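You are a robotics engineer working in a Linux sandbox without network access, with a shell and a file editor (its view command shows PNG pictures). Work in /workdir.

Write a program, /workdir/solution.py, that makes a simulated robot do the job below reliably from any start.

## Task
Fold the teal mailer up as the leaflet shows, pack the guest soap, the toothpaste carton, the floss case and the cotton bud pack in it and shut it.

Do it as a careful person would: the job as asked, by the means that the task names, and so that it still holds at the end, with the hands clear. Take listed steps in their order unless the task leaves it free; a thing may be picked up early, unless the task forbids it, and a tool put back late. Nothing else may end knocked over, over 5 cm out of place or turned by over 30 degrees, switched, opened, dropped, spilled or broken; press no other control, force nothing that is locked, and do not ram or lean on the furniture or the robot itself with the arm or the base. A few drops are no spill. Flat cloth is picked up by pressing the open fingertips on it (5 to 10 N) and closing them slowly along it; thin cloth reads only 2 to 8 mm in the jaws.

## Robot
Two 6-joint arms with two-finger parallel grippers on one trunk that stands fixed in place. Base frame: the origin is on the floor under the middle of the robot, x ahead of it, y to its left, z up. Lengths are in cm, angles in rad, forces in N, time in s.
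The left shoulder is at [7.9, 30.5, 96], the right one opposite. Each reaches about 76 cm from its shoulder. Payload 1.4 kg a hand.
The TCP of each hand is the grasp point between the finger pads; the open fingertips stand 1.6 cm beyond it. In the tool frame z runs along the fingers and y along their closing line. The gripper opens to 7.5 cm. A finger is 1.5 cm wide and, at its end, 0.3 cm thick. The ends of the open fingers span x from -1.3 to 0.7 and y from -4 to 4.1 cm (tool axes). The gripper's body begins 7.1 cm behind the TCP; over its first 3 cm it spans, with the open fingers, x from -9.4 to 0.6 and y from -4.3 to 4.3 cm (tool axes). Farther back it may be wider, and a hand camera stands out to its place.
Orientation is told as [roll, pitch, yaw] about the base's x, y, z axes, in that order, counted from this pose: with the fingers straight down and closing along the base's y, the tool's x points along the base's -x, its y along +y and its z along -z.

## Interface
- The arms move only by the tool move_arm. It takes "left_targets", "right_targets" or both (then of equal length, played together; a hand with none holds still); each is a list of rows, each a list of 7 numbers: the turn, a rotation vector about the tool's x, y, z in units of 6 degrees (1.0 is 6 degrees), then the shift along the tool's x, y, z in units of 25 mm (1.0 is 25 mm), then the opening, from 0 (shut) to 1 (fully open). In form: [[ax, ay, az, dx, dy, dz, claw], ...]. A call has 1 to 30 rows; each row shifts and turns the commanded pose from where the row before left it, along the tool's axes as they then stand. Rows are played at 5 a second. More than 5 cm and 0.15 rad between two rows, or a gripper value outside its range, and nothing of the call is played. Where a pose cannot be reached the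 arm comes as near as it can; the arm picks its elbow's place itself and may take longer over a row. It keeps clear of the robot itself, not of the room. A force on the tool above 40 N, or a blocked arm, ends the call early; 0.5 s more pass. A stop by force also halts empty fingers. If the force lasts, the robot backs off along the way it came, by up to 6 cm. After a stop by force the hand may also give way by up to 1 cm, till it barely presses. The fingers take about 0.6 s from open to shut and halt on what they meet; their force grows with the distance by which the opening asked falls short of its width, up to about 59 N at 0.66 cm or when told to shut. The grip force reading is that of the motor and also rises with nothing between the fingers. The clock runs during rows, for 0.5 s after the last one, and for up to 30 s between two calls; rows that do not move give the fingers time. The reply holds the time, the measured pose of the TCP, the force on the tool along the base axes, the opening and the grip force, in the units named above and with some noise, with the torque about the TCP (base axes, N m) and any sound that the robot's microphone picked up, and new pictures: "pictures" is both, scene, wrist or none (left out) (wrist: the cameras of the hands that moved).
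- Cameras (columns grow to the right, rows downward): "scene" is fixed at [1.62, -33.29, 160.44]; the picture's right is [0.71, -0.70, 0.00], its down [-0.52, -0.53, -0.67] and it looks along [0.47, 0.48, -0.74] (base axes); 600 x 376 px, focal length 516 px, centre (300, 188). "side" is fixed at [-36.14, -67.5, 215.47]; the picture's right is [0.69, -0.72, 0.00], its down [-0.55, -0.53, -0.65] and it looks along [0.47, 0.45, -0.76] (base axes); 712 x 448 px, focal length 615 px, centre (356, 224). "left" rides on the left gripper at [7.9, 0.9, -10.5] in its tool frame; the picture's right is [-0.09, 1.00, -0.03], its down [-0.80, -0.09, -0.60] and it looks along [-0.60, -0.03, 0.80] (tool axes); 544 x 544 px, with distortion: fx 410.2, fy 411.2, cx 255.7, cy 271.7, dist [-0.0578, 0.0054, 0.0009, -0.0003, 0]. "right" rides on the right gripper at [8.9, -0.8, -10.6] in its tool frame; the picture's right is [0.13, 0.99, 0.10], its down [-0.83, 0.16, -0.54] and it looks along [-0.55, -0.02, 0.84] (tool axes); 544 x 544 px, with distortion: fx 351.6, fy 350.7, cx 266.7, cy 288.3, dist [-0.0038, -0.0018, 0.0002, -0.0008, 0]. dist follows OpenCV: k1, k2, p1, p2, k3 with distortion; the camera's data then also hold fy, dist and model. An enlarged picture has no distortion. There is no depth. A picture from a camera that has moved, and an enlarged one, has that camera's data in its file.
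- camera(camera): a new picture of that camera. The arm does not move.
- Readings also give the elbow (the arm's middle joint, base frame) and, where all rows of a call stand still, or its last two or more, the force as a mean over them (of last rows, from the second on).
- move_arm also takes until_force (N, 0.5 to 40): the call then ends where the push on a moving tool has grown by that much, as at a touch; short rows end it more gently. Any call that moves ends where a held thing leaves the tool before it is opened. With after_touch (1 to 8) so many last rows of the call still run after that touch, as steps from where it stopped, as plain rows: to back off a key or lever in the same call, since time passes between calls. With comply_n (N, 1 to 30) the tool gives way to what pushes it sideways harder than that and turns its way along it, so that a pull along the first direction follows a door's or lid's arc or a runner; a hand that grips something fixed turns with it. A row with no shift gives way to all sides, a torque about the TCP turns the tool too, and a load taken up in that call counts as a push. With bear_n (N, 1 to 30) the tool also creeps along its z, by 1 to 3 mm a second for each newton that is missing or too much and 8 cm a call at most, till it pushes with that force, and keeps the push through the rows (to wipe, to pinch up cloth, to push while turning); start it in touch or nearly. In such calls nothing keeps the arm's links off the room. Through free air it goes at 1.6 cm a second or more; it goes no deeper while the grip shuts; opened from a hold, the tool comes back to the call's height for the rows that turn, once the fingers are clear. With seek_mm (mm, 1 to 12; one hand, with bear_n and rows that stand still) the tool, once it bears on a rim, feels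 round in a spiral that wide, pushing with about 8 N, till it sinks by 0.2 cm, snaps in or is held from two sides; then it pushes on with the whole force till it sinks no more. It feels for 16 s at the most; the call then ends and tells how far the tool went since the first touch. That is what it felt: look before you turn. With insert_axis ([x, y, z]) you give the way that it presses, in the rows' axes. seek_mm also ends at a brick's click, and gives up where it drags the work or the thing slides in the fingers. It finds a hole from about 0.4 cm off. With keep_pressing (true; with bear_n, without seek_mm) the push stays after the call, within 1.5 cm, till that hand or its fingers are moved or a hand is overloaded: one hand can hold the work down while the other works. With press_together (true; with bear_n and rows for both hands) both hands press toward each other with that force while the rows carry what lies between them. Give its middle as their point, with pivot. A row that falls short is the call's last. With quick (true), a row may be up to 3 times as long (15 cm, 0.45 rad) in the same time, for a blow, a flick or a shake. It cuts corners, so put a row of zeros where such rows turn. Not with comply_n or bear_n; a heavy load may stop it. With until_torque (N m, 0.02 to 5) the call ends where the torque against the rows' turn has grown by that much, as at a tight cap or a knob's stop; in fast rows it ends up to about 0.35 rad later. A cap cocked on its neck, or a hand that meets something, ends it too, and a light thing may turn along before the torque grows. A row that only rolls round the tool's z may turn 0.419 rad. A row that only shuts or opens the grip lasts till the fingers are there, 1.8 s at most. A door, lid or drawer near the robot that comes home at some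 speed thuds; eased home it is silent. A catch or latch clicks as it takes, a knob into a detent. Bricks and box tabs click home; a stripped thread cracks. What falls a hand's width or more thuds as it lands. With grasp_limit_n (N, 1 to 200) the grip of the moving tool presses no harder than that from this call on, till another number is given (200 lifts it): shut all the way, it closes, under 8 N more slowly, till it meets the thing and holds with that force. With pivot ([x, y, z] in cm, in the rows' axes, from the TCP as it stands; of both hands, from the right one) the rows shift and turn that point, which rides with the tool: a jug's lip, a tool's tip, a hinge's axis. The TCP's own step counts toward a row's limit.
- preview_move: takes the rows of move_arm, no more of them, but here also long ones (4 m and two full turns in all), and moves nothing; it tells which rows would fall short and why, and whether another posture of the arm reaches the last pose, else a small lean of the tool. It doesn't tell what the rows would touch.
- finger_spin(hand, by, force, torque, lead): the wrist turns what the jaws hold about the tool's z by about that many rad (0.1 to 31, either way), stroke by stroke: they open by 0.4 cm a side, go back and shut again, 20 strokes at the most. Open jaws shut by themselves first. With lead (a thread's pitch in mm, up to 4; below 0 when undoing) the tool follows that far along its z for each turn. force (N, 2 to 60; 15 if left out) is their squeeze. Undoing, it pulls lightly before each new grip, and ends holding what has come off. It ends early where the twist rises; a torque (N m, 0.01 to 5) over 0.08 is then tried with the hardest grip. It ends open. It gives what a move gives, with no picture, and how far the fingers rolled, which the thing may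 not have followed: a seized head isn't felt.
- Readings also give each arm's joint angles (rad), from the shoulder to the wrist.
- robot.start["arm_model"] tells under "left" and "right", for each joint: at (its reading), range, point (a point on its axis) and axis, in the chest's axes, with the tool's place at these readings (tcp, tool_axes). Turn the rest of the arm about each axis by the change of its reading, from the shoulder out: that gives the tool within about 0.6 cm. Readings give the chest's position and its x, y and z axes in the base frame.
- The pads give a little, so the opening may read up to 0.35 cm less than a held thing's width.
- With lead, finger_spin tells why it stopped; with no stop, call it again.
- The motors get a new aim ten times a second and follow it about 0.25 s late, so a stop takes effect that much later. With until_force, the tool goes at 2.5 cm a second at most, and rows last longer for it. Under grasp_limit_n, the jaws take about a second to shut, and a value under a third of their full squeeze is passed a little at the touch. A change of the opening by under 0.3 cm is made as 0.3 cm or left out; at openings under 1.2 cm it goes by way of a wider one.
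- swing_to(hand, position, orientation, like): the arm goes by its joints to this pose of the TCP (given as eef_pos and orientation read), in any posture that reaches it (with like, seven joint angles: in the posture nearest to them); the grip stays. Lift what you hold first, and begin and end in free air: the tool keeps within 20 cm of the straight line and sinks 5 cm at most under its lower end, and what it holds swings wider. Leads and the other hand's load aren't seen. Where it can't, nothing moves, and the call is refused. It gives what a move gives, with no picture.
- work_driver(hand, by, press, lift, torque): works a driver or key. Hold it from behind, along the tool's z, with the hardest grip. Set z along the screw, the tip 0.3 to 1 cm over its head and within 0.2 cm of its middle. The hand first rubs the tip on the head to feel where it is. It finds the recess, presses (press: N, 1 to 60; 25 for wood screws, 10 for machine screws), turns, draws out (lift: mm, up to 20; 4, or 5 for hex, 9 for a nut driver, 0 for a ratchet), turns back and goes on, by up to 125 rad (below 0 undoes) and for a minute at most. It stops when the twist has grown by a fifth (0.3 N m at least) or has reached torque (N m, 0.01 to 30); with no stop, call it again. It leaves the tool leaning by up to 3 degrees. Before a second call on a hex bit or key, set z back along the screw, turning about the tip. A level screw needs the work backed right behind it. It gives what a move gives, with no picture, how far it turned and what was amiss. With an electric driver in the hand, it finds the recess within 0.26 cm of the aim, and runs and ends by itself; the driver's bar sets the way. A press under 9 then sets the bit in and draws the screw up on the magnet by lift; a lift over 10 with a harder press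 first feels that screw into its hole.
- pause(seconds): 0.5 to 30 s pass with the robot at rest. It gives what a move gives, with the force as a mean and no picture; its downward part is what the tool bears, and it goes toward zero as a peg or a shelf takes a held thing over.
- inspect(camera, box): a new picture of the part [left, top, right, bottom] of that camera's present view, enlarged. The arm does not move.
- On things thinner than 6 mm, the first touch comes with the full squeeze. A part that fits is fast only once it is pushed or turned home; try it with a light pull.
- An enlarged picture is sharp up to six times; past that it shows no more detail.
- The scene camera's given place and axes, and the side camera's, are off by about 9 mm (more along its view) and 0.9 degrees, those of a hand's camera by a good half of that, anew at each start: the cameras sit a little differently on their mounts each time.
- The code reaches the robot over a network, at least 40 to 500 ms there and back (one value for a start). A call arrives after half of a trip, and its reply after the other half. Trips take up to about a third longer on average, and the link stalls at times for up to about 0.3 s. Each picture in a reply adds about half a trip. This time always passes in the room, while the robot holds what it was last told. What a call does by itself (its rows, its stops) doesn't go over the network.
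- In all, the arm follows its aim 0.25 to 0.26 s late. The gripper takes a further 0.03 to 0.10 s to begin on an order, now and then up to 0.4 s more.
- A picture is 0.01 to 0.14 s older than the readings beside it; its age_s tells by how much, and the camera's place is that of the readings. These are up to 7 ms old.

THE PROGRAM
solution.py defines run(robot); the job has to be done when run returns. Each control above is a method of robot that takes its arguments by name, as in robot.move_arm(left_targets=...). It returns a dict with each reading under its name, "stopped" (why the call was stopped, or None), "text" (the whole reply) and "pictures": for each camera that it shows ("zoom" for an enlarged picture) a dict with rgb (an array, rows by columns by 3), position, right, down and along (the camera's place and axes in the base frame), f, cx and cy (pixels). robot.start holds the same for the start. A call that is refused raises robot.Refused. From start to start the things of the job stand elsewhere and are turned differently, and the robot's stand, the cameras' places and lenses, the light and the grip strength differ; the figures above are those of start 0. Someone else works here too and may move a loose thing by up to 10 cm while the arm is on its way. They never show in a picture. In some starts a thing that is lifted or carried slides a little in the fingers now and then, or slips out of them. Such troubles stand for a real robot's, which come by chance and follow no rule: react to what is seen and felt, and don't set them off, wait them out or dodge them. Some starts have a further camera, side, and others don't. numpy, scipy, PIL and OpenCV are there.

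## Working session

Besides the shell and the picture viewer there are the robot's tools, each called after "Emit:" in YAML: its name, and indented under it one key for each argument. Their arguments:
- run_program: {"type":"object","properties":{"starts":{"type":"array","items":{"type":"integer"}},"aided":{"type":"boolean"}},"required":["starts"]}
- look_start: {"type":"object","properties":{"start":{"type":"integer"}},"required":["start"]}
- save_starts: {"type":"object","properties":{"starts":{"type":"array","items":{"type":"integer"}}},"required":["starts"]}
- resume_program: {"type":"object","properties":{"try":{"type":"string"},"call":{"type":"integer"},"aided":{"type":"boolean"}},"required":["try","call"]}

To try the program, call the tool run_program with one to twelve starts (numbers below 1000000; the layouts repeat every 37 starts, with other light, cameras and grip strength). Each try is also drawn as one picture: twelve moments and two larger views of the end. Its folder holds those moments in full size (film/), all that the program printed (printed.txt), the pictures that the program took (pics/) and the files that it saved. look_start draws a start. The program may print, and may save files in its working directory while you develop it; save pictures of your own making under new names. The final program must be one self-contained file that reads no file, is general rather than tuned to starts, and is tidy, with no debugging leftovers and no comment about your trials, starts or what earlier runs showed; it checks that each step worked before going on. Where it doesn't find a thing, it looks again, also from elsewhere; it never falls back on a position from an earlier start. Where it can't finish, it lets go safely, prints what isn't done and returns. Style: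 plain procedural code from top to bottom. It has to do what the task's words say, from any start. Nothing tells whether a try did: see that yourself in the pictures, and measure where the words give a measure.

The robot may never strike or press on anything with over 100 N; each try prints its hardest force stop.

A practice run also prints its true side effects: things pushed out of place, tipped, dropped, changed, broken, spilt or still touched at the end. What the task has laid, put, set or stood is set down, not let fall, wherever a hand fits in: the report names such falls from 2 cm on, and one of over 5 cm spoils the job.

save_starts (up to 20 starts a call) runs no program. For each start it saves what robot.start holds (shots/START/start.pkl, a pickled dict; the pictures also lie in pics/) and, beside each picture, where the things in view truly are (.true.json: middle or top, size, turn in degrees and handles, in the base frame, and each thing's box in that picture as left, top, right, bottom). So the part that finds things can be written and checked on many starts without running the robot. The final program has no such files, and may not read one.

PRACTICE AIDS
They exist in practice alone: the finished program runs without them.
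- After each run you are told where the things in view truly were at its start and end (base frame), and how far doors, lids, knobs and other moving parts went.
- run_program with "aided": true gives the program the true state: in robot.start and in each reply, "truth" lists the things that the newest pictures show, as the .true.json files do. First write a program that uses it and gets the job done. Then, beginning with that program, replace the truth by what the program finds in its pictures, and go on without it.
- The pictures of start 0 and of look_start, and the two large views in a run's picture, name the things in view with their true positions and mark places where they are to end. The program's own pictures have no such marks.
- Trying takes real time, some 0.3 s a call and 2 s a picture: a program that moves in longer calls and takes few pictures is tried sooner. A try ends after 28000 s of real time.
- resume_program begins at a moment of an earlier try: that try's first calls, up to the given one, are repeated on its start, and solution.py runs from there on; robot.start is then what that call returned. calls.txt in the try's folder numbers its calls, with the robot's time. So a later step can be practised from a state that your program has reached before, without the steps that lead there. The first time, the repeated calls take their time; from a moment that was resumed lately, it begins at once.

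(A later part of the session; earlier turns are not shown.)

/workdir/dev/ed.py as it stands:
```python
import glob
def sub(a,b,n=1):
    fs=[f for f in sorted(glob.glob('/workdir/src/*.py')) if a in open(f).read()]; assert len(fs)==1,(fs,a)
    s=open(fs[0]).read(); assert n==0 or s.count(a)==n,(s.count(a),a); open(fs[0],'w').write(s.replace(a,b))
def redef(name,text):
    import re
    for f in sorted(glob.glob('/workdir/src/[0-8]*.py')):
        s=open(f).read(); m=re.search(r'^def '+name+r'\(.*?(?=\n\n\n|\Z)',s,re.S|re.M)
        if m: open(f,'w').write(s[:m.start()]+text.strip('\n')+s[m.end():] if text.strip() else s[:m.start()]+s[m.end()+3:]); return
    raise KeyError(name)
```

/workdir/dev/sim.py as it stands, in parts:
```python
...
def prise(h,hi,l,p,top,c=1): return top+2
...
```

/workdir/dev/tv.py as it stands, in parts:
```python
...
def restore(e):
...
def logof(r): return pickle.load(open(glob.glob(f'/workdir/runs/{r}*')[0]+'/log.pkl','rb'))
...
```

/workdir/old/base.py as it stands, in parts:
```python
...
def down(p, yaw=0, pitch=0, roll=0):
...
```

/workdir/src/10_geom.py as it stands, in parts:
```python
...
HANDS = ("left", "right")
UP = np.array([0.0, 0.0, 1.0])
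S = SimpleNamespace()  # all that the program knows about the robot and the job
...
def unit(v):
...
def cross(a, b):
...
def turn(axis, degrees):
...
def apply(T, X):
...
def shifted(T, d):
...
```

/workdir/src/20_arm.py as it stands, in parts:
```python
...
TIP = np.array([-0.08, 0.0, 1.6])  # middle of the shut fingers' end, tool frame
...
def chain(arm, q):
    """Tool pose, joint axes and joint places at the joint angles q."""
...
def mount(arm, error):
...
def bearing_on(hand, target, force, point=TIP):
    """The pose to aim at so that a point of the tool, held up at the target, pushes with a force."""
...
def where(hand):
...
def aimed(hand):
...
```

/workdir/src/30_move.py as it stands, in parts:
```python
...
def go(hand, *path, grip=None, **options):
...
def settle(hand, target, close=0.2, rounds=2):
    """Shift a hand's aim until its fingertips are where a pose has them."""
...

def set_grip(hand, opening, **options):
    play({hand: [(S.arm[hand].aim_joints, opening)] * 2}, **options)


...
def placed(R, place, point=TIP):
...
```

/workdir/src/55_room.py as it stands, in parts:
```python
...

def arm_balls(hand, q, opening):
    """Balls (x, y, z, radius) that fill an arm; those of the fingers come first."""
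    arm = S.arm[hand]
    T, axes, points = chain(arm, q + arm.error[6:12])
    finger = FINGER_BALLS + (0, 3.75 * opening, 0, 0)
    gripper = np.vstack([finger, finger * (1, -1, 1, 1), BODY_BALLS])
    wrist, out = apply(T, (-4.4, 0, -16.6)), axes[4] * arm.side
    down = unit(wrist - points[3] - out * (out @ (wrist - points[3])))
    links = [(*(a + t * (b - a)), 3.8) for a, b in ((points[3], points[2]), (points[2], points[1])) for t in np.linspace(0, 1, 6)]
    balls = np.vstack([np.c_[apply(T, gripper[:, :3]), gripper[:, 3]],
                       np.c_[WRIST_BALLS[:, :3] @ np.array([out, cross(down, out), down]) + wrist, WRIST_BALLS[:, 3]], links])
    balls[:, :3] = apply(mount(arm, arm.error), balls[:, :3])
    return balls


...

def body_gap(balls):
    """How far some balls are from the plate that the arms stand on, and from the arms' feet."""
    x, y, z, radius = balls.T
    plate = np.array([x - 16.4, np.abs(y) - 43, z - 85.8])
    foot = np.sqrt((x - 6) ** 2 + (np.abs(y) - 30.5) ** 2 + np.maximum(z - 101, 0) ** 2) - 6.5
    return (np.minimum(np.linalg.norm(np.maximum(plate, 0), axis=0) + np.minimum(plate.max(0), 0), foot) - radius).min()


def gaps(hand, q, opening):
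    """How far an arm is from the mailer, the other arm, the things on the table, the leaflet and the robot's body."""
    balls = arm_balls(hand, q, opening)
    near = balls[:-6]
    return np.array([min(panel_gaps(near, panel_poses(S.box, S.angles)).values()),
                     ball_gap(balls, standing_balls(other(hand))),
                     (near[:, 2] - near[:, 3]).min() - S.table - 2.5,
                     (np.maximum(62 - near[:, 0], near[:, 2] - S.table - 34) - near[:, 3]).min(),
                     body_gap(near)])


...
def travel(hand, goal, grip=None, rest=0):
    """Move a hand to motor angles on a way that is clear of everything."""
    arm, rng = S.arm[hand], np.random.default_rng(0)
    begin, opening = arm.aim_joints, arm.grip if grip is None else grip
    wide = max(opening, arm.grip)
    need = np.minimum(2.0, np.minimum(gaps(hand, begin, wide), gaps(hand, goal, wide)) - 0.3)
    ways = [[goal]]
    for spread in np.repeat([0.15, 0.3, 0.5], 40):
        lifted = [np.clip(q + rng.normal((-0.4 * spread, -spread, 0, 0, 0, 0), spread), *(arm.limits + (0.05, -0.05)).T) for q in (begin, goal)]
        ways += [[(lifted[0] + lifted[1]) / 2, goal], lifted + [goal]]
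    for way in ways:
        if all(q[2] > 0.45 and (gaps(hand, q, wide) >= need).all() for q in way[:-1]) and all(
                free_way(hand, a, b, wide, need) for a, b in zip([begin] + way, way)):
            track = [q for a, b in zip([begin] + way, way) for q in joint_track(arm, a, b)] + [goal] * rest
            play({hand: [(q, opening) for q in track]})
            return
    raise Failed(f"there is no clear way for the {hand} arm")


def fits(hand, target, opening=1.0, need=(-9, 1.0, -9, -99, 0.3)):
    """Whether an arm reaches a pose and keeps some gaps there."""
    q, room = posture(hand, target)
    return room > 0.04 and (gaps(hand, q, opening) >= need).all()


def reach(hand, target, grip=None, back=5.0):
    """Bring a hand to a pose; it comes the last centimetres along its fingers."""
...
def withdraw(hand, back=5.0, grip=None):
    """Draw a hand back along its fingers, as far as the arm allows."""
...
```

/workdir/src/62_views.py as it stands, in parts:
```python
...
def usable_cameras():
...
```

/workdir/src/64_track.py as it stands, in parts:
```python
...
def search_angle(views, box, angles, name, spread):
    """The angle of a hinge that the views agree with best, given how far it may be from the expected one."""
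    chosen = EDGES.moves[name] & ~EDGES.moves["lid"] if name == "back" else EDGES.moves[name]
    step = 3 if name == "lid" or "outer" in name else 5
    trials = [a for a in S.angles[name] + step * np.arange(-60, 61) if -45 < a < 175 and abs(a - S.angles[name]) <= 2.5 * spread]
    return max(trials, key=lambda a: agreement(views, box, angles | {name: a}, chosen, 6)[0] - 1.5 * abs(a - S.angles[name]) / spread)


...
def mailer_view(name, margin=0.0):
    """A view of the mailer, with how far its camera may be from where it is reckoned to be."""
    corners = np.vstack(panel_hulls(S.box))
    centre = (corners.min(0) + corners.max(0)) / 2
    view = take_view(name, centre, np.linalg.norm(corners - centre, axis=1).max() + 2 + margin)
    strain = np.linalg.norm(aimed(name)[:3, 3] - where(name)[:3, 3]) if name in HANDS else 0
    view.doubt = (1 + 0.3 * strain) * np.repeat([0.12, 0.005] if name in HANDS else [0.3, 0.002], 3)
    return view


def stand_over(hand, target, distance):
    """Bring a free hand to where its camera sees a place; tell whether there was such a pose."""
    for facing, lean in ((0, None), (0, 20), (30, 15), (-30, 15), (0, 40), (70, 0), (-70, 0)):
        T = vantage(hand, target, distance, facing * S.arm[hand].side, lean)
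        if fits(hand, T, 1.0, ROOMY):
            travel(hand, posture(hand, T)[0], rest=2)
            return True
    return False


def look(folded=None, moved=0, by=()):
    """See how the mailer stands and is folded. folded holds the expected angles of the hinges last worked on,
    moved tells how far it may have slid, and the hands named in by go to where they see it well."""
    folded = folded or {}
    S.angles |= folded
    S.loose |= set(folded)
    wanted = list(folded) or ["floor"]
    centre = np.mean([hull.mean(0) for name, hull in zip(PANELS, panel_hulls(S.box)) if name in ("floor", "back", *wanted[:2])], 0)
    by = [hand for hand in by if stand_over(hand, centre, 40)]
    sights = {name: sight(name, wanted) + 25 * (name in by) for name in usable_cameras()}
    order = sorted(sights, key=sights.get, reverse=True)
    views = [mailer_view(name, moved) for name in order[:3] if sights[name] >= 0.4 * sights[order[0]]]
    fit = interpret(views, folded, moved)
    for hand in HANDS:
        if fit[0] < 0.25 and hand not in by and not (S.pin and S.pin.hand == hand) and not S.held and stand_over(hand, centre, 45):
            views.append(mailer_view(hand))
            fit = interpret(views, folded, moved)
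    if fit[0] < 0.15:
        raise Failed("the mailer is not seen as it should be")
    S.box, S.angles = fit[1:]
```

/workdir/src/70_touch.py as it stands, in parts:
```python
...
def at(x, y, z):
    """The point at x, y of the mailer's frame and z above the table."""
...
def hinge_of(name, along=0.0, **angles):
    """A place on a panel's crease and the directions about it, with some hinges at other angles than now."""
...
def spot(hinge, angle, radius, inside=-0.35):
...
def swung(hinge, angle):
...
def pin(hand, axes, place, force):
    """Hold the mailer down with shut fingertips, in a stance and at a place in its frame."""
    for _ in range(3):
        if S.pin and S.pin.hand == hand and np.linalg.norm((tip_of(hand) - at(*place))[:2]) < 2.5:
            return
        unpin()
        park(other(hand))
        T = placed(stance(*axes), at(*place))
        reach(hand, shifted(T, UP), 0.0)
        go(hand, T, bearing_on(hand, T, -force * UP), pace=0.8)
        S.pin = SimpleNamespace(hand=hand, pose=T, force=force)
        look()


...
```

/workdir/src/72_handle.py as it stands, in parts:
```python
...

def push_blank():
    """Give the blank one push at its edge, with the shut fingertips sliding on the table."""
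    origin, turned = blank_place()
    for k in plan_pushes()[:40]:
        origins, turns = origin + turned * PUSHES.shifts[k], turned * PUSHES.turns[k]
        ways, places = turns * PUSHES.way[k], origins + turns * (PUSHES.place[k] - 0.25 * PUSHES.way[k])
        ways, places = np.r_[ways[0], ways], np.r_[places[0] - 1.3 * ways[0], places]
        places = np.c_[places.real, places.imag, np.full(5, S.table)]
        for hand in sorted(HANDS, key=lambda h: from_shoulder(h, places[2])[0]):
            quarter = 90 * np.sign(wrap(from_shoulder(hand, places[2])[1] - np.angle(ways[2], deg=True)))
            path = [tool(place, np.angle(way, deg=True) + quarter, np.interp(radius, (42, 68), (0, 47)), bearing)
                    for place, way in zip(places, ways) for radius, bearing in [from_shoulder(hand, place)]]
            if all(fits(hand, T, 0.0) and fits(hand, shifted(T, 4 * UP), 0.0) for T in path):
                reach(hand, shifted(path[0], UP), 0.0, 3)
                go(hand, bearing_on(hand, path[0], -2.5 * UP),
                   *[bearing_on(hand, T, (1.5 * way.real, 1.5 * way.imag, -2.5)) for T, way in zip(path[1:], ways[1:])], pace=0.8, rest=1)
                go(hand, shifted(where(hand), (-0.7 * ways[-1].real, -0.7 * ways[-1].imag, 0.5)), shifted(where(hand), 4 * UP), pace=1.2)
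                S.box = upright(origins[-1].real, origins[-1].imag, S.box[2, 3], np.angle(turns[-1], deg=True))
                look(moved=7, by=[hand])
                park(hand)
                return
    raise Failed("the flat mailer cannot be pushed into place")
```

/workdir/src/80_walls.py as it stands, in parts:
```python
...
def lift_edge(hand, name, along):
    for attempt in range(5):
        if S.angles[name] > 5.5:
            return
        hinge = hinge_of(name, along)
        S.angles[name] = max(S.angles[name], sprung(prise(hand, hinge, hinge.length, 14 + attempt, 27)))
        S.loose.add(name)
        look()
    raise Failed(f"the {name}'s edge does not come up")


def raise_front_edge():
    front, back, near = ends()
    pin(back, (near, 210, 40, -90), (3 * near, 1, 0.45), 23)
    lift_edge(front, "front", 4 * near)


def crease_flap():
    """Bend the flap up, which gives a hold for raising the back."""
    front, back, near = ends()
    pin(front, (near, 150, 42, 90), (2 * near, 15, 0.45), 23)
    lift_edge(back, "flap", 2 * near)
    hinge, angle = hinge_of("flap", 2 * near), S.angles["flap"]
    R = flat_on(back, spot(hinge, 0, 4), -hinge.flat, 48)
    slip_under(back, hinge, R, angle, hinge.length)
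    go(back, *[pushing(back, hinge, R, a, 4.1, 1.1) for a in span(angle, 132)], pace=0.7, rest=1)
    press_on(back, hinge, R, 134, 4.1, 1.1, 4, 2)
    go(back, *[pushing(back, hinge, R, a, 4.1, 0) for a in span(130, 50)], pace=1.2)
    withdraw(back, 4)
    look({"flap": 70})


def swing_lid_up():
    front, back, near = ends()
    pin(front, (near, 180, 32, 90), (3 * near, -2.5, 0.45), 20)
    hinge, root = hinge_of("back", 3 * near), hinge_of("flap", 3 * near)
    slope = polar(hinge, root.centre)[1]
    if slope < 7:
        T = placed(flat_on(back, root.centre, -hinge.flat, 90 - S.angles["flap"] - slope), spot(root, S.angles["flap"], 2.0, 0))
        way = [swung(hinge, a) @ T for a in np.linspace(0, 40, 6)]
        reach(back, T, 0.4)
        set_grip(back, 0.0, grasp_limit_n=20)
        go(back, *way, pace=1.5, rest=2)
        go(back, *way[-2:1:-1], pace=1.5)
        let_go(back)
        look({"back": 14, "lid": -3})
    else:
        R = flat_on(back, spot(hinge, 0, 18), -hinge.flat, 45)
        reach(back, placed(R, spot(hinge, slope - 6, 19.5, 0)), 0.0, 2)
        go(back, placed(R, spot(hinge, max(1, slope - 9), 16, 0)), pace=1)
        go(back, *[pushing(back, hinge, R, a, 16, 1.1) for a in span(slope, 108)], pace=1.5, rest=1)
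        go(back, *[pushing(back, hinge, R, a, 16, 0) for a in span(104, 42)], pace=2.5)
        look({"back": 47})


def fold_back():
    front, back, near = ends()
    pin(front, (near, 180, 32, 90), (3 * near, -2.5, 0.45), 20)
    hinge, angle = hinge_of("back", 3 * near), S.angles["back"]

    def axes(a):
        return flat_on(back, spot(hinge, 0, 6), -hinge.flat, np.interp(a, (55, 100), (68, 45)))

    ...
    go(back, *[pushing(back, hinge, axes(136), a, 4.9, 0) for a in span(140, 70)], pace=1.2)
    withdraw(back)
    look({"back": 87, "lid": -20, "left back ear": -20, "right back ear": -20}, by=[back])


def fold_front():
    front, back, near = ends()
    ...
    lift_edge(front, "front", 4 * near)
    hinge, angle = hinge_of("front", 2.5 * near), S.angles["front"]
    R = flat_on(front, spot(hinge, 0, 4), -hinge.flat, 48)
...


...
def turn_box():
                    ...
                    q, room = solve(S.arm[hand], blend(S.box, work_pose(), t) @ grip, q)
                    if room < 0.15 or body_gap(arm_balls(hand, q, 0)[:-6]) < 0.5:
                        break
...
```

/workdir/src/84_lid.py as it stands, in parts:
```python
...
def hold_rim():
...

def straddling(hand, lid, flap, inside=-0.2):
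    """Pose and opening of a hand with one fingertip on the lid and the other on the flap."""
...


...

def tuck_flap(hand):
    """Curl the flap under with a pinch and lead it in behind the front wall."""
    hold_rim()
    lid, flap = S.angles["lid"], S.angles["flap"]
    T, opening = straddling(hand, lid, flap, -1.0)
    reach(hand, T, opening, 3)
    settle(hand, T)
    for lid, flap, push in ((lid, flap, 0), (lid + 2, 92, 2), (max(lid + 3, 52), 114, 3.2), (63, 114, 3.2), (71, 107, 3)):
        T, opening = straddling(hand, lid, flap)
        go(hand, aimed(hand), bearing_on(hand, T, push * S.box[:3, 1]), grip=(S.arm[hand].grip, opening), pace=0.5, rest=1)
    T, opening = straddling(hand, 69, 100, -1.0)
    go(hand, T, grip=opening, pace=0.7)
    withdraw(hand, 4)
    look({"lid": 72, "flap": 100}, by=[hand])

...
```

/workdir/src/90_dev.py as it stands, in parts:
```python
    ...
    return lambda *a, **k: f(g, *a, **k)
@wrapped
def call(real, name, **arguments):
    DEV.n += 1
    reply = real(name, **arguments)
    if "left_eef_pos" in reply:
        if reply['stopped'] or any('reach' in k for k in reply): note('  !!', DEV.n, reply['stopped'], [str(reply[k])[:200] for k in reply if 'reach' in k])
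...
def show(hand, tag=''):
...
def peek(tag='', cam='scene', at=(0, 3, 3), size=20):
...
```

```bash
cd /workdir; python3 - <<'EOF'
exec(open('/workdir/dev/ed.py').read())
# body clearance as the robot reckons it
sub('''def arm_balls(hand, q, opening):
    """Balls (x, y, z, radius) that fill an arm; those of the fingers come first."""
    arm = S.arm[hand]
    T, axes, points = chain(arm, q + arm.error[6:12])''','''def arm_balls(hand, q, opening, ideal=False):
    """Balls (x, y, z, radius) that fill an arm; those of the fingers come first."""
    arm = S.arm[hand]
    error = 0 * arm.error if ideal else arm.error
    T, axes, points = chain(arm, q + error[6:12])''')
sub("    balls[:, :3] = apply(mount(arm, arm.error), balls[:, :3])","    balls[:, :3] = apply(mount(arm, error), balls[:, :3])")
sub('''def body_gap(balls):
    """How far some balls are from the plate that the arms stand on, and from the arms' feet."""
    x, y, z, radius = balls.T''','''def body_gap(hand, q, opening):
    """How far the robot takes an arm to be from the plate that the arms stand on, and from the arms' feet."""
    x, y, z, radius = arm_balls(hand, q, opening, ideal=True)[:-6].T''')
sub("body_gap(near)]","body_gap(hand, q, opening)]")
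sub("body_gap(arm_balls(hand, q, 0)[:-6]) < 0.5","body_gap(hand, q, 0) < 1")
sub("need=(-9, 1.0, -9, -99, 0.3)","need=(-9, 3.0, -9, -99, 1.2)")
sub("need = np.minimum(2.0, np.minimum(","need = np.minimum((2, 4, 2, 2, 2.5), np.minimum(")
# looking
sub("for name in usable_cameras()}\n    order","for name in usable_cameras() if not is_pinning(name)}\n    order")
sub("not (S.pin and S.pin.hand == hand) and","not is_pinning(hand) and")
sub("if S.pin and S.pin.hand == hand and np","if is_pinning(hand) and np")
sub("def stand_over(","def is_pinning(hand):\n    return S.pin is not None and S.pin.hand == hand\n\n\ndef stand_over(")
sub('''    strain = np.linalg.norm(aimed(name)[:3, 3] - where(name)[:3, 3]) if name in HANDS else 0
    view.doubt = (1 + 0.3 * strain) * np.repeat(''','''    view.doubt = np.repeat(''')
sub("- 1.5 * abs(a - S.angles[name]) / spread)","- 4 * abs((a - S.angles[name]) / spread) ** 1.5)")
sub('look({"flap": 70})','look({"flap": 74}, by=[back])')
sub('''        look({"back": 47})''','''        withdraw(back)
        look({"back": 46}, by=[back])''')
# raising the lid by its flap
sub("way = [swung(hinge, a) @ T for a in np.linspace(0, 40, 6)]","way = [swung(hinge, a) @ swung(root, -0.35 * a) @ T for a in np.linspace(0, 40, 6)]")
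sub("hinge.length, 14 + attempt, 27)","hinge.length, 14 + attempt, 30)")
sub('''    lift_edge(front, "front", 4 * near)
    hinge, angle = hinge_of("front", 2.5 * near)''','''    hinge, angle = hinge_of("front", 2.5 * near)''')
# pushing without wedging
sub("def push_blank():",'''def wedging(hand, T, way):
    """How much of the table's drag on sliding fingertips turns into pressing them down."""
    dragged, borne = (apply(bearing_on(hand, T, force), TIP)[2] - apply(T, TIP)[2] for force in ((way.real, way.imag, 0), UP))
    return dragged / borne


def push_blank():''')
sub("fits(hand, shifted(T, 4 * UP), 0.0) for T in path)","fits(hand, shifted(T, 4 * UP), 0.0) and wedging(hand, T, way) < 0.5 for T, way in zip(path, ways))")
# tucking
redef('straddling','''
def straddle(hand, on_lid, in_front):
    """Pose and opening of a hand with its fingertips at two places."""
    y = unit(on_lid - in_front) * S.arm[hand].side
    x = turn(y, -30) @ (-S.arm[hand].side * S.box[:3, 0])
    return placed(np.c_[x, y, cross(x, y)], (on_lid + in_front) / 2), min(1.0, np.linalg.norm(on_lid - in_front) / 7.5)


def lid_and_flap(lid, flap, inside=-0.2):
    return spot(hinge_of("lid"), lid, 7.9, inside - 0.1), spot(hinge_of("flap", lid=lid), flap, 3.5, inside)
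''')
redef('tuck_flap','''
def tuck_flap(hand):
    """Curl the flap under with a pinch, lead it in behind the front wall and follow the lid down with one fingertip."""
    hold_rim()
    lid, flap = S.angles["lid"], S.angles["flap"]
    reach(hand, *straddle(hand, *lid_and_flap(lid, flap, -1.0)), 3)
    for angles in ((lid, flap), (lid + 2, 92), (max(lid + 3, 52), 114), (63, 114), (70, 109)):
        lead(hand, *straddle(hand, *lid_and_flap(*angles)))
    for lid, height in ((71, 7.2), (87, 5.2)):
        lead(hand, *straddle(hand, lid_and_flap(lid, 90)[0], at(0, -7.3, height)))
    withdraw(hand, 5)
    look({"lid": 85, "flap": 92}, by=[hand])
''')
sub("def set_grip(",'''def lead(hand, target, opening):
    """Bring the fingertips slowly to a pose under a load that is not known."""
    go(hand, aimed(hand), shifted(target, apply(aimed(hand), TIP) - apply(where(hand), TIP)), grip=(S.arm[hand].grip, opening), pace=0.5, rest=1)
    settle(hand, target)


def set_grip(''')
sub("@wrapped\ndef prise(","@wrapped\ndef lead(real, hand, *a):\n    real(hand, *a); show(hand); peek('lead', hand)\n@wrapped\ndef prise(")
EOF
cat > dev/t.py <<'EOF'
exec(open('/workdir/dev/tv.py').read().split('if __name__')[0])
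for r in ('073_start12','073_start13','073_start7','073_start2'):
    L=logof(r); last=None; prev=None
    for e in L:
        if 'state' in e: last=e
        if e['by'].endswith('push_blank>go') and prev['by'].endswith('reach>go'):
            restore(last); h=max(HANDS,key=lambda h:np.abs(e['aim'][h]-prev['aim'][h]).max()); S.reply=prev['last']; A=where(h); S.reply=e['last']; B=where(h); S.arm[h].aim_joints=e['aim'][h]
            d=apply(B,TIP)-apply(A,TIP); w=complex(*unit(d[:2])); lag=apply(aimed(h),TIP)-apply(B,TIP)
            print(r,e['n'],h,round(wedging(h,A,w),2),round(wedging(h,B,w),2),'len',np.linalg.norm(d).round(1),'lag',lag,e['last'][h+'_ft_force'])
        prev=e
EOF
python3 dev/t.py
```

```text
073_start12 123 right -0.43 -0.24 len 11.3 lag [-2.74  1.13 -0.7 ] [2.5, -1.3, 3.4]
073_start12 133 right -0.71 -0.87 len 8.2 lag [-3.03 -1.63 -2.23] [2.0, 1.2, 3.6]
073_start13 118 right -0.36 -0.22 len 16.2 lag [-2.77  0.67 -0.47] [3.2, -1.8, 1.8]
073_start13 127 left 0.68 0.64 len 12.4 lag [ 6.17 -5.11 -0.93] [-11.6, 9.0, 13.9]
073_start13 137 right -0.07 0.3 len 13.5 lag [-0.67  0.04 -0.38] [0.8, -0.1, 4.6]
073_start13 146 left 0.24 0.38 len 9.4 lag [ 2.28 -3.52 -0.94] [-3.6, 5.2, 5.7]
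073_start13 155 left 0.42 0.45 len 4.3 lag [-0.09 -2.62 -1.48] [-4.3, 4.9, 5.3]
073_start7 82 left -0.77 -0.42 len 19.4 lag [-1.98 -0.66 -0.6 ] [3.1, 0.5, 1.2]
073_start7 92 right 0.91 0.86 len 9.4 lag [ 5.03 10.34 -2.1 ] [-1.6, -0.7, 1.3]
073_start7 106 right 0.75 0.58 len 12.7 lag [-1.21  1.57 -2.5 ] [-7.7, -6.7, 7.6]
073_start7 116 left -0.23 0.16 len 18.2 lag [-0.96 -0.09 -0.39] [1.5, 0.3, 1.5]
073_start7 125 right 0.07 0.08 len 3.8 lag [ 0.98  1.8  -0.77] [-0.5, -2.2, 1.7]
073_start2 104 left -0.73 -0.56 len 16.8 lag [-2.46 -0.33 -0.55] [3.2, 1.7, 2.9]
073_start2 114 right 0.31 0.37 len 15.8 lag [-2.97  2.86 -2.88] [-2.8, -7.6, 8.3]
073_start2 124 left -0.27 -0.16 len 12.5 lag [-1.57 -0.67 -0.53] [4.8, 0.5, 0.7]
073_start2 134 left -0.89 -0.82 len 5.3 lag [-2.51  0.72 -1.16] [2.5, -1.4, 1.7]
```

```bash
cd /workdir && ls src dev && wc -l src/* && cat mk.py && cat dev/ed.py && nproc
```

```text
dev:
body.pkl
coll.pkl
dry.py
ed.py
lay.py
off.py
old
pics.py
sim.py
t.py
trace.py
tv.py

src:
10_geom.py
20_arm.py
30_move.py
40_see.py
50_model.py
55_room.py
60_calib.py
62_views.py
64_track.py
66_things.py
70_touch.py
72_handle.py
80_walls.py
82_sides.py
83_pack.py
84_lid.py
88_job.py
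90_dev.py
   114 src/10_geom.py
   115 src/20_arm.py
   133 src/30_move.py
    72 src/40_see.py
    73 src/50_model.py
   145 src/55_room.py
   258 src/60_calib.py
    50 src/62_views.py
   195 src/64_track.py
   137 src/66_things.py
   154 src/70_touch.py
   258 src/72_handle.py
   133 src/80_walls.py
   112 src/82_sides.py
    39 src/83_pack.py
   107 src/84_lid.py
    83 src/88_job.py
   120 src/90_dev.py
  2298 total
#!/usr/bin/env python3
"""mk.py [-r run tag] [-s stop] [-x extra.py]: build a dev solution.py;  mk.py final"""
import sys,glob,pickle,base64,argparse
p=argparse.ArgumentParser(); p.add_argument('final',nargs='?'); p.add_argument('-r',nargs=2); p.add_argument('-s'); p.add_argument('-x'); a=p.parse_args()
src=''.join(open(f).read() for f in sorted(glob.glob('/workdir/src/[0-8]*.py')))
if not a.final:
    res=None
    if a.r:
        d=glob.glob(f'/workdir/runs/{a.r[0]}*')[0]; snaps=pickle.load(open(d+'/snaps.pkl','rb')); tag=next(k for k in snaps if a.r[1] in k)
        n,b=snaps[tag]; res=(n,base64.b64encode(b).decode(),tag); print('resume',d.split('/')[-1],n,tag)
    src+=open('/workdir/src/90_dev.py').read()+f'RESUME = {res!r}\nSTOP = {a.s!r}\n'+(open('/workdir/dev/'+a.x).read() if a.x else '')
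compile(src,'solution.py','exec'); open('/workdir/solution.py','w').write(src)
import glob
def sub(a,b,n=1):
    fs=[f for f in sorted(glob.glob('/workdir/src/*.py')) if a in open(f).read()]; assert len(fs)==1,(fs,a)
    s=open(fs[0]).read(); assert n==0 or s.count(a)==n,(s.count(a),a); open(fs[0],'w').write(s.replace(a,b))
def redef(name,text):
    import re
    for f in sorted(glob.glob('/workdir/src/[0-8]*.py')):
        s=open(f).read(); m=re.search(r'^def '+name+r'\(.*?(?=\n\n\n|\Z)',s,re.S|re.M)
        if m: open(f,'w').write(s[:m.start()]+text.strip('\n')+s[m.end():] if text.strip() else s[:m.start()]+s[m.end()+3:]); return
    raise KeyError(name)
2
```

```bash
cd /workdir && cat src/10_geom* src/20_arm* src/30_move*
```

```text
import math
import re
from contextlib import suppress
from functools import partial
from types import SimpleNamespace

import cv2
import numpy as np
from scipy.ndimage import map_coordinates
from scipy.optimize import least_squares
from scipy.spatial.transform import Rotation

HANDS = ("left", "right")
UP = np.array([0.0, 0.0, 1.0])
S = SimpleNamespace()  # all that the program knows about the robot and the job


class Failed(Exception):
    """A step could not be done."""


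# ---------------------------------------------------------------- geometry

def unit(v):
    v = np.asarray(v, float)
    return v / (np.linalg.norm(v) + 1e-12)


def cross(a, b):
    return np.array([a[1] * b[2] - a[2] * b[1], a[2] * b[0] - a[0] * b[2], a[0] * b[1] - a[1] * b[0]])


def rot(v):
    """Rotation matrix of a rotation vector."""
    a = math.sqrt(v[0] * v[0] + v[1] * v[1] + v[2] * v[2])
    if a < 1e-12:
        return np.eye(3)
    x, y, z, c, s = v[0] / a, v[1] / a, v[2] / a, math.cos(a), math.sin(a)
    t = 1 - c
    return np.array([[c + x * x * t, x * y * t - z * s, x * z * t + y * s],
                     [x * y * t + z * s, c + y * y * t, y * z * t - x * s],
                     [x * z * t - y * s, y * z * t + x * s, c + z * z * t]])


def turn(axis, degrees):
    return rot(unit(axis) * math.radians(degrees))


def rotvec(R):
    v = np.array([R[2, 1] - R[1, 2], R[0, 2] - R[2, 0], R[1, 0] - R[0, 1]]) / 2
    s, c = math.sqrt(v @ v), (R[0, 0] + R[1, 1] + R[2, 2] - 1) / 2
    if c < -0.9:
        return Rotation.from_matrix(R).as_rotvec()
    return v * (math.atan2(s, c) / s) if s > 1e-9 else v


def pose(R=None, p=(0, 0, 0)):
    T = np.eye(4)
    if R is not None:
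        T[:3, :3] = R
    T[:3, 3] = p
    return T


def inv(T):
    return pose(T[:3, :3].T, -T[:3, :3].T @ T[:3, 3])


def apply(T, X):
    return np.asarray(X, float) @ T[:3, :3].T + T[:3, 3]


def nudge(x):
    """Pose of a shift x[:3] and a rotation vector x[3:]."""
    return pose(rot(x[3:6]), x[:3])


def offset(T):
    return np.concatenate([T[:3, 3], rotvec(T[:3, :3])])


def shifted(T, d):
    return pose(T[:3, :3], T[:3, 3] + np.asarray(d, float))


def blend(A, B, t):
    return pose(A[:3, :3] @ rot(t * rotvec(A[:3, :3].T @ B[:3, :3])), A[:3, 3] + t * (B[:3, 3] - A[:3, 3]))


def upright(x, y, z, yaw):
    return pose(turn(UP, yaw), (x, y, z))


def yaw_of(T):
    return math.degrees(math.atan2(T[1, 0], T[0, 0]))


def wrap(degrees):
    return (degrees + 180) % 360 - 180


def heading(degrees):
    return np.array([math.cos(math.radians(degrees)), math.sin(math.radians(degrees)), 0.0])


def bearing_of(v):
    return math.degrees(math.atan2(v[1], v[0]))


def orthonormal(R):
    u, _, vt = np.linalg.svd(R)
    return u @ vt


# ---------------------------------------------------------------- arm model

JOINTS = [0, 1, 3, 4, 5, 6]
TOOL_DOWN = np.diag([-1.0, 1.0, -1.0])
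TIP = np.array([-0.08, 0.0, 1.6])  # middle of the shut fingers' end, tool frame
STIFFNESS = np.array([80.0, 80.0, 80.0, 10.0, 10.0, 10.0])  # of the joints, N m a radian
LINK_MASSES = (1.5, 1.0, 0.45, 0.4, 0.7)
# Errors of an arm: its mount (6), its joints' zeros (6), their sag under load (4), its camera's seat (6).
ERROR_MEAN = np.r_[np.zeros(12), np.radians([0.04, 0.04, 0.2, 0.1]), np.zeros(6)]
ERROR_SPREAD = np.r_[1.5, 1.0, 1.0, np.radians([0.5, 0.6, 0.3, 0.7, 0.8, 0.8, 3.5, 2.0, 2.5, 0.04, 0.06, 0.15, 0.2]),
                     0.4, 0.4, 0.8, np.radians([0.4, 0.4, 0.4])]


def new_arm(start, hand):
    model = start["arm_model"][hand]
    chest = pose(orthonormal(np.array(start["chest axes"]).T), start["chest position"])
    arm = SimpleNamespace(
        at=np.array(model["at"])[JOINTS], limits=np.array(model["range"])[JOINTS],
        points=apply(chest, np.array(model["point"])[JOINTS]),
        axes=np.array([unit(chest[:3, :3] @ a) for a in np.array(model["axis"])[JOINTS]]),
        tool=chest @ pose(orthonormal(np.array(model["tool_axes"]).T), model["tcp"]),
        error=ERROR_MEAN.copy(), aim=read_pose(start, hand), grip=min(1.0, start[hand + "_gripper_width"] / 7.5),
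        side=1 if hand == "left" else -1, views=[], tips=None, lens=None, seat=None)
    arm.aim_joints = np.array(start[hand + "_joint angles"])[JOINTS]
    return arm


def read_pose(reply, hand):
    return pose(Rotation.from_euler("xyz", reply[hand + "_orientation"]).as_matrix() @ TOOL_DOWN, reply[hand + "_eef_pos"])


def chain(arm, q):
    """Tool pose, joint axes and joint places at the joint angles q."""
    R, p, axes, points = np.eye(3), np.zeros(3), [], []
    for axis, point, angle in zip(arm.axes, arm.points, q - arm.at):
        axes.append(R @ axis)
        points.append(R @ point + p)
        R = R @ rot(axis * angle)
        p = points[-1] - R @ point
    return pose(R, p) @ arm.tool, np.array(axes), np.array(points)


def gravity_load(arm, q):
    T, axes, points = chain(arm, q)
    centres = [(points[1] + points[2]) / 2, (points[2] + points[3]) / 2, points[4], points[5], apply(T, (-4.4, 0, -9))]
    load = np.zeros(4)
    for j in range(1, 5):
        lever = sum(m * (c - points[j]) for m, c in zip(LINK_MASSES[j - 1:], centres[j - 1:]))
        load[j - 1] = 0.0981 * (axes[j][1] * lever[0] - axes[j][0] * lever[1])
    return load


def mount(arm, error):
    return pose(p=arm.points[0]) @ nudge(error[:6]) @ pose(p=-arm.points[0])


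def joint_slip(error, load):
    return error[6:12] + np.r_[0, error[12:16] * load, 0]


def true_pose(arm, q, error=None, load=None):
    """Where the tool really is when the motors read q."""
    error = arm.error if error is None else error
    load = gravity_load(arm, q) if load is None else load
    return mount(arm, error) @ chain(arm, q + joint_slip(error, load))[0]


def solve_chain(arm, target, q, rounds=40):
    """Joint angles for a tool pose of the ideal arm, and what is left of the distance."""
    weight, miss = np.array([1, 1, 1, 20, 20, 20.0]), 1e9
    for _ in range(rounds):
        T, axes, points = chain(arm, q)
        e = np.concatenate([target[:3, 3] - T[:3, 3], rotvec(target[:3, :3] @ T[:3, :3].T)]) * weight
        before, miss = miss, math.sqrt(e @ e)
        if miss < 2e-3 or abs(before - miss) < 1e-4:
            break
        J = np.vstack([np.cross(axes, T[:3, 3] - points).T, axes.T]) * weight[:, None]
        step = np.linalg.solve(J.T @ J + 0.3 * np.eye(6), J.T @ e)
        q = np.clip(q + step * min(1, 0.4 / (np.abs(step).max() + 1e-9)), arm.limits[:, 0] - 0.15, arm.limits[:, 1] + 0.15)
    return q, miss


def solve(arm, target, q):
    """Motor angles that bring the tool truly to the target, and their room to the joints' ends (below 0: out of reach)."""
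    real, miss = solve_chain(arm, inv(mount(arm, arm.error)) @ target, q + arm.error[6:12])
    q = real - joint_slip(arm.error, gravity_load(arm, real))
    room = min((q - arm.limits[:, 0]).min(), (arm.limits[:, 1] - q).min(), q[2] - 0.42)
    return q, room if miss < 0.02 else min(room, 0) - miss


def bearing_on(hand, target, force, point=TIP):
    """The pose to aim at so that a point of the tool, held up at the target, pushes with a force."""
    arm = S.arm[hand]
    q = solve(arm, target, arm.aim_joints)[0]
    T, axes, points = chain(arm, q)
    return true_pose(arm, q + np.cross(axes, apply(T, point) - points) @ np.asarray(force, float) / 100 / STIFFNESS)


def motor_angles(hand):
    """The joints' readings, sharpened by the steadier reading of the tool's pose."""
    return solve_chain(S.arm[hand], read_pose(S.reply, hand), np.array(S.reply[hand + "_joint angles"])[JOINTS])[0]


def where(hand):
    return true_pose(S.arm[hand], motor_angles(hand))


def aimed(hand):
    return true_pose(S.arm[hand], S.arm[hand].aim_joints)


def width(hand):
    return S.reply[hand + "_gripper_width"]


# ---------------------------------------------------------------- motion

def call(name, **arguments):
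    reply = getattr(S.robot, name)(**arguments)
    if "left_eef_pos" in reply:
        S.reply, S.balls = reply, {}
    S.clicks += str(reply.get("heard")).count("click")
    return reply


def resync():
    """After a stop the robot aims where it is."""
    for hand, arm in S.arm.items():
        arm.aim, arm.aim_joints = read_pose(S.reply, hand), motor_angles(hand)


def play(tracks, **options):
    """Play lists of (motor angles, opening), one for each moving hand."""
    while any(tracks.values()):
        count, rows = min(30, max(len(track) for track in tracks.values())), {}
        for hand, track in tracks.items():
            arm, rows[hand + "_targets"] = S.arm[hand], []
            for i in range(count):
                q, grip = track[i] if i < len(track) else (arm.aim_joints, arm.grip)
                T = chain(arm, q)[0]
                step = offset(inv(arm.aim) @ T)
                rows[hand + "_targets"].append([*map(float, step[3:] / math.radians(6)), *map(float, step[:3] / 2.5), float(grip)])
                arm.aim, arm.aim_joints, arm.grip = T, q, grip
        reply = call("move_arm", pictures="none", **rows, **options)
        trouble = reply["stopped"] or next((str(reply[key]) for key in reply if "reach" in key), None)
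        if not trouble:
            tracks = {hand: track[count:] for hand, track in tracks.items()}
            continue
        row = re.search(r"row (\d+)", trouble)
        done = int(row[1]) if row else count
        tracks = {hand: tracks.get(hand, [])[done:] or [(arm.aim_joints, arm.grip)] for hand, arm in S.arm.items()}
        resync()
        if S.held or "left the tool" not in trouble:
            raise Failed("a move was cut short: " + trouble)
        tracks = {hand: [(q, track[0][1]) for q in joint_track(S.arm[hand], S.arm[hand].aim_joints, track[0][0])] + track[1:]
                  for hand, track in tracks.items()}


def steps_between(A, B, pace):
    d = offset(inv(A) @ B)
    return max(1, math.ceil(max(np.linalg.norm(d[:3]) / pace, np.linalg.norm(d[3:]) / min(0.11, 0.09 * pace)) - 1e-6))


def follow(paths, pace=2.5, grips=None, rest=0, **options):
    """Move the hands through lists of true tool poses at pace cm a row. grips holds an opening, or one for each pose."""
    grips = grips or {}
    tracks = {hand: [] for hand in paths}
    last = {hand: (aimed(hand), S.arm[hand].aim_joints) for hand in paths}
    for k in range(max(len(path) for path in paths.values())):
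        goals = {hand: path[min(k, len(path) - 1)] for hand, path in paths.items()}
        count = max(steps_between(last[hand][0], goal, pace) for hand, goal in goals.items())
        for hand, goal in goals.items():
            begin, q = last[hand]
            openings = np.atleast_1d(grips.get(hand, S.arm[hand].grip))
            for i in range(count):
                q, room = solve(S.arm[hand], blend(begin, goal, (i + 1) / count), q)
                if room < 0:
                    raise Failed(f"the {hand} hand cannot reach {np.round(goal[:3, 3], 1)}")
                tracks[hand].append((q, np.interp(k - 1 + (i + 1) / count, range(len(openings)), openings)))
            last[hand] = goal, q
    play({hand: track + track[-1:] * rest for hand, track in tracks.items()}, **options)


def go(hand, *path, grip=None, **options):
    follow({hand: path}, grips=None if grip is None else {hand: grip}, **options)


def settle(hand, target, close=0.2, rounds=2):
    """Shift a hand's aim until its fingertips are where a pose has them."""
    for _ in range(rounds):
        miss = apply(target, TIP) - apply(where(hand), TIP)
        if np.linalg.norm(miss) > close:
            go(hand, shifted(aimed(hand), miss * min(0.9, 1.2 / np.linalg.norm(miss))), pace=0.6, rest=1)


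def lead(hand, target, opening):
    """Bring the fingertips slowly to a pose under a load that is not known."""
    go(hand, aimed(hand), shifted(target, apply(aimed(hand), TIP) - apply(where(hand), TIP)), grip=(S.arm[hand].grip, opening), pace=0.5, rest=1)
    settle(hand, target)


def set_grip(hand, opening, **options):
    play({hand: [(S.arm[hand].aim_joints, opening)] * 2}, **options)


def joint_track(arm, begin, end, pace=3.0):
    """Motor angles on the straight way through joint space, in steps that a row can take."""
    count = 1
    while True:
        track = [begin + (end - begin) * i / count for i in range(count + 1)]
        poses = [chain(arm, q)[0] for q in track]
        need = max(steps_between(a, b, pace) for a, b in zip(poses, poses[1:]))
        if need == 1:
            return track[1:]
        count = count * need if count == 1 else count + max(1, count // 6)


def swing(goals, grips=None, rest=0):
    """Move the hands through joint space to motor angles."""
    play({hand: [(q, (grips or {}).get(hand, S.arm[hand].grip))
                 for q in joint_track(S.arm[hand], S.arm[hand].aim_joints, goal) + [goal] * rest]
          for hand, goal in goals.items()})


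def posture(hand, target):
    """Motor angles for a true tool pose, found from a plain posture, and their room."""
    arm = S.arm[hand]
    bearing = math.atan2(target[1, 3] - arm.points[0][1], target[0, 3] - arm.points[0][0])
    roll = math.radians(wrap(math.degrees(math.atan2(-target[0, 1], target[1, 1]) - bearing)))
    return solve(arm, target, np.array([-arm.side * bearing, 0.6, 1.5, 0.8, 1.57, arm.side * roll]))


def placed(R, place, point=TIP):
    return pose(R, np.asarray(place, float) - R @ point)


def tool(tip, facing, lean=0.0, toward=0.0, point=TIP):
    """Tool pose with a point of it at tip. Upright, its camera would look toward the heading facing;
    the fingers then lean by some degrees so that they point toward another heading."""
    return placed(turn(cross(heading(toward), UP), lean) @ turn(UP, facing) @ TOOL_DOWN, tip, point)


def from_shoulder(hand, place):
    """Level distance and bearing of a place from a hand's shoulder."""
    way = place - S.arm[hand].points[0]
    return math.hypot(way[0], way[1]), bearing_of(way)
```

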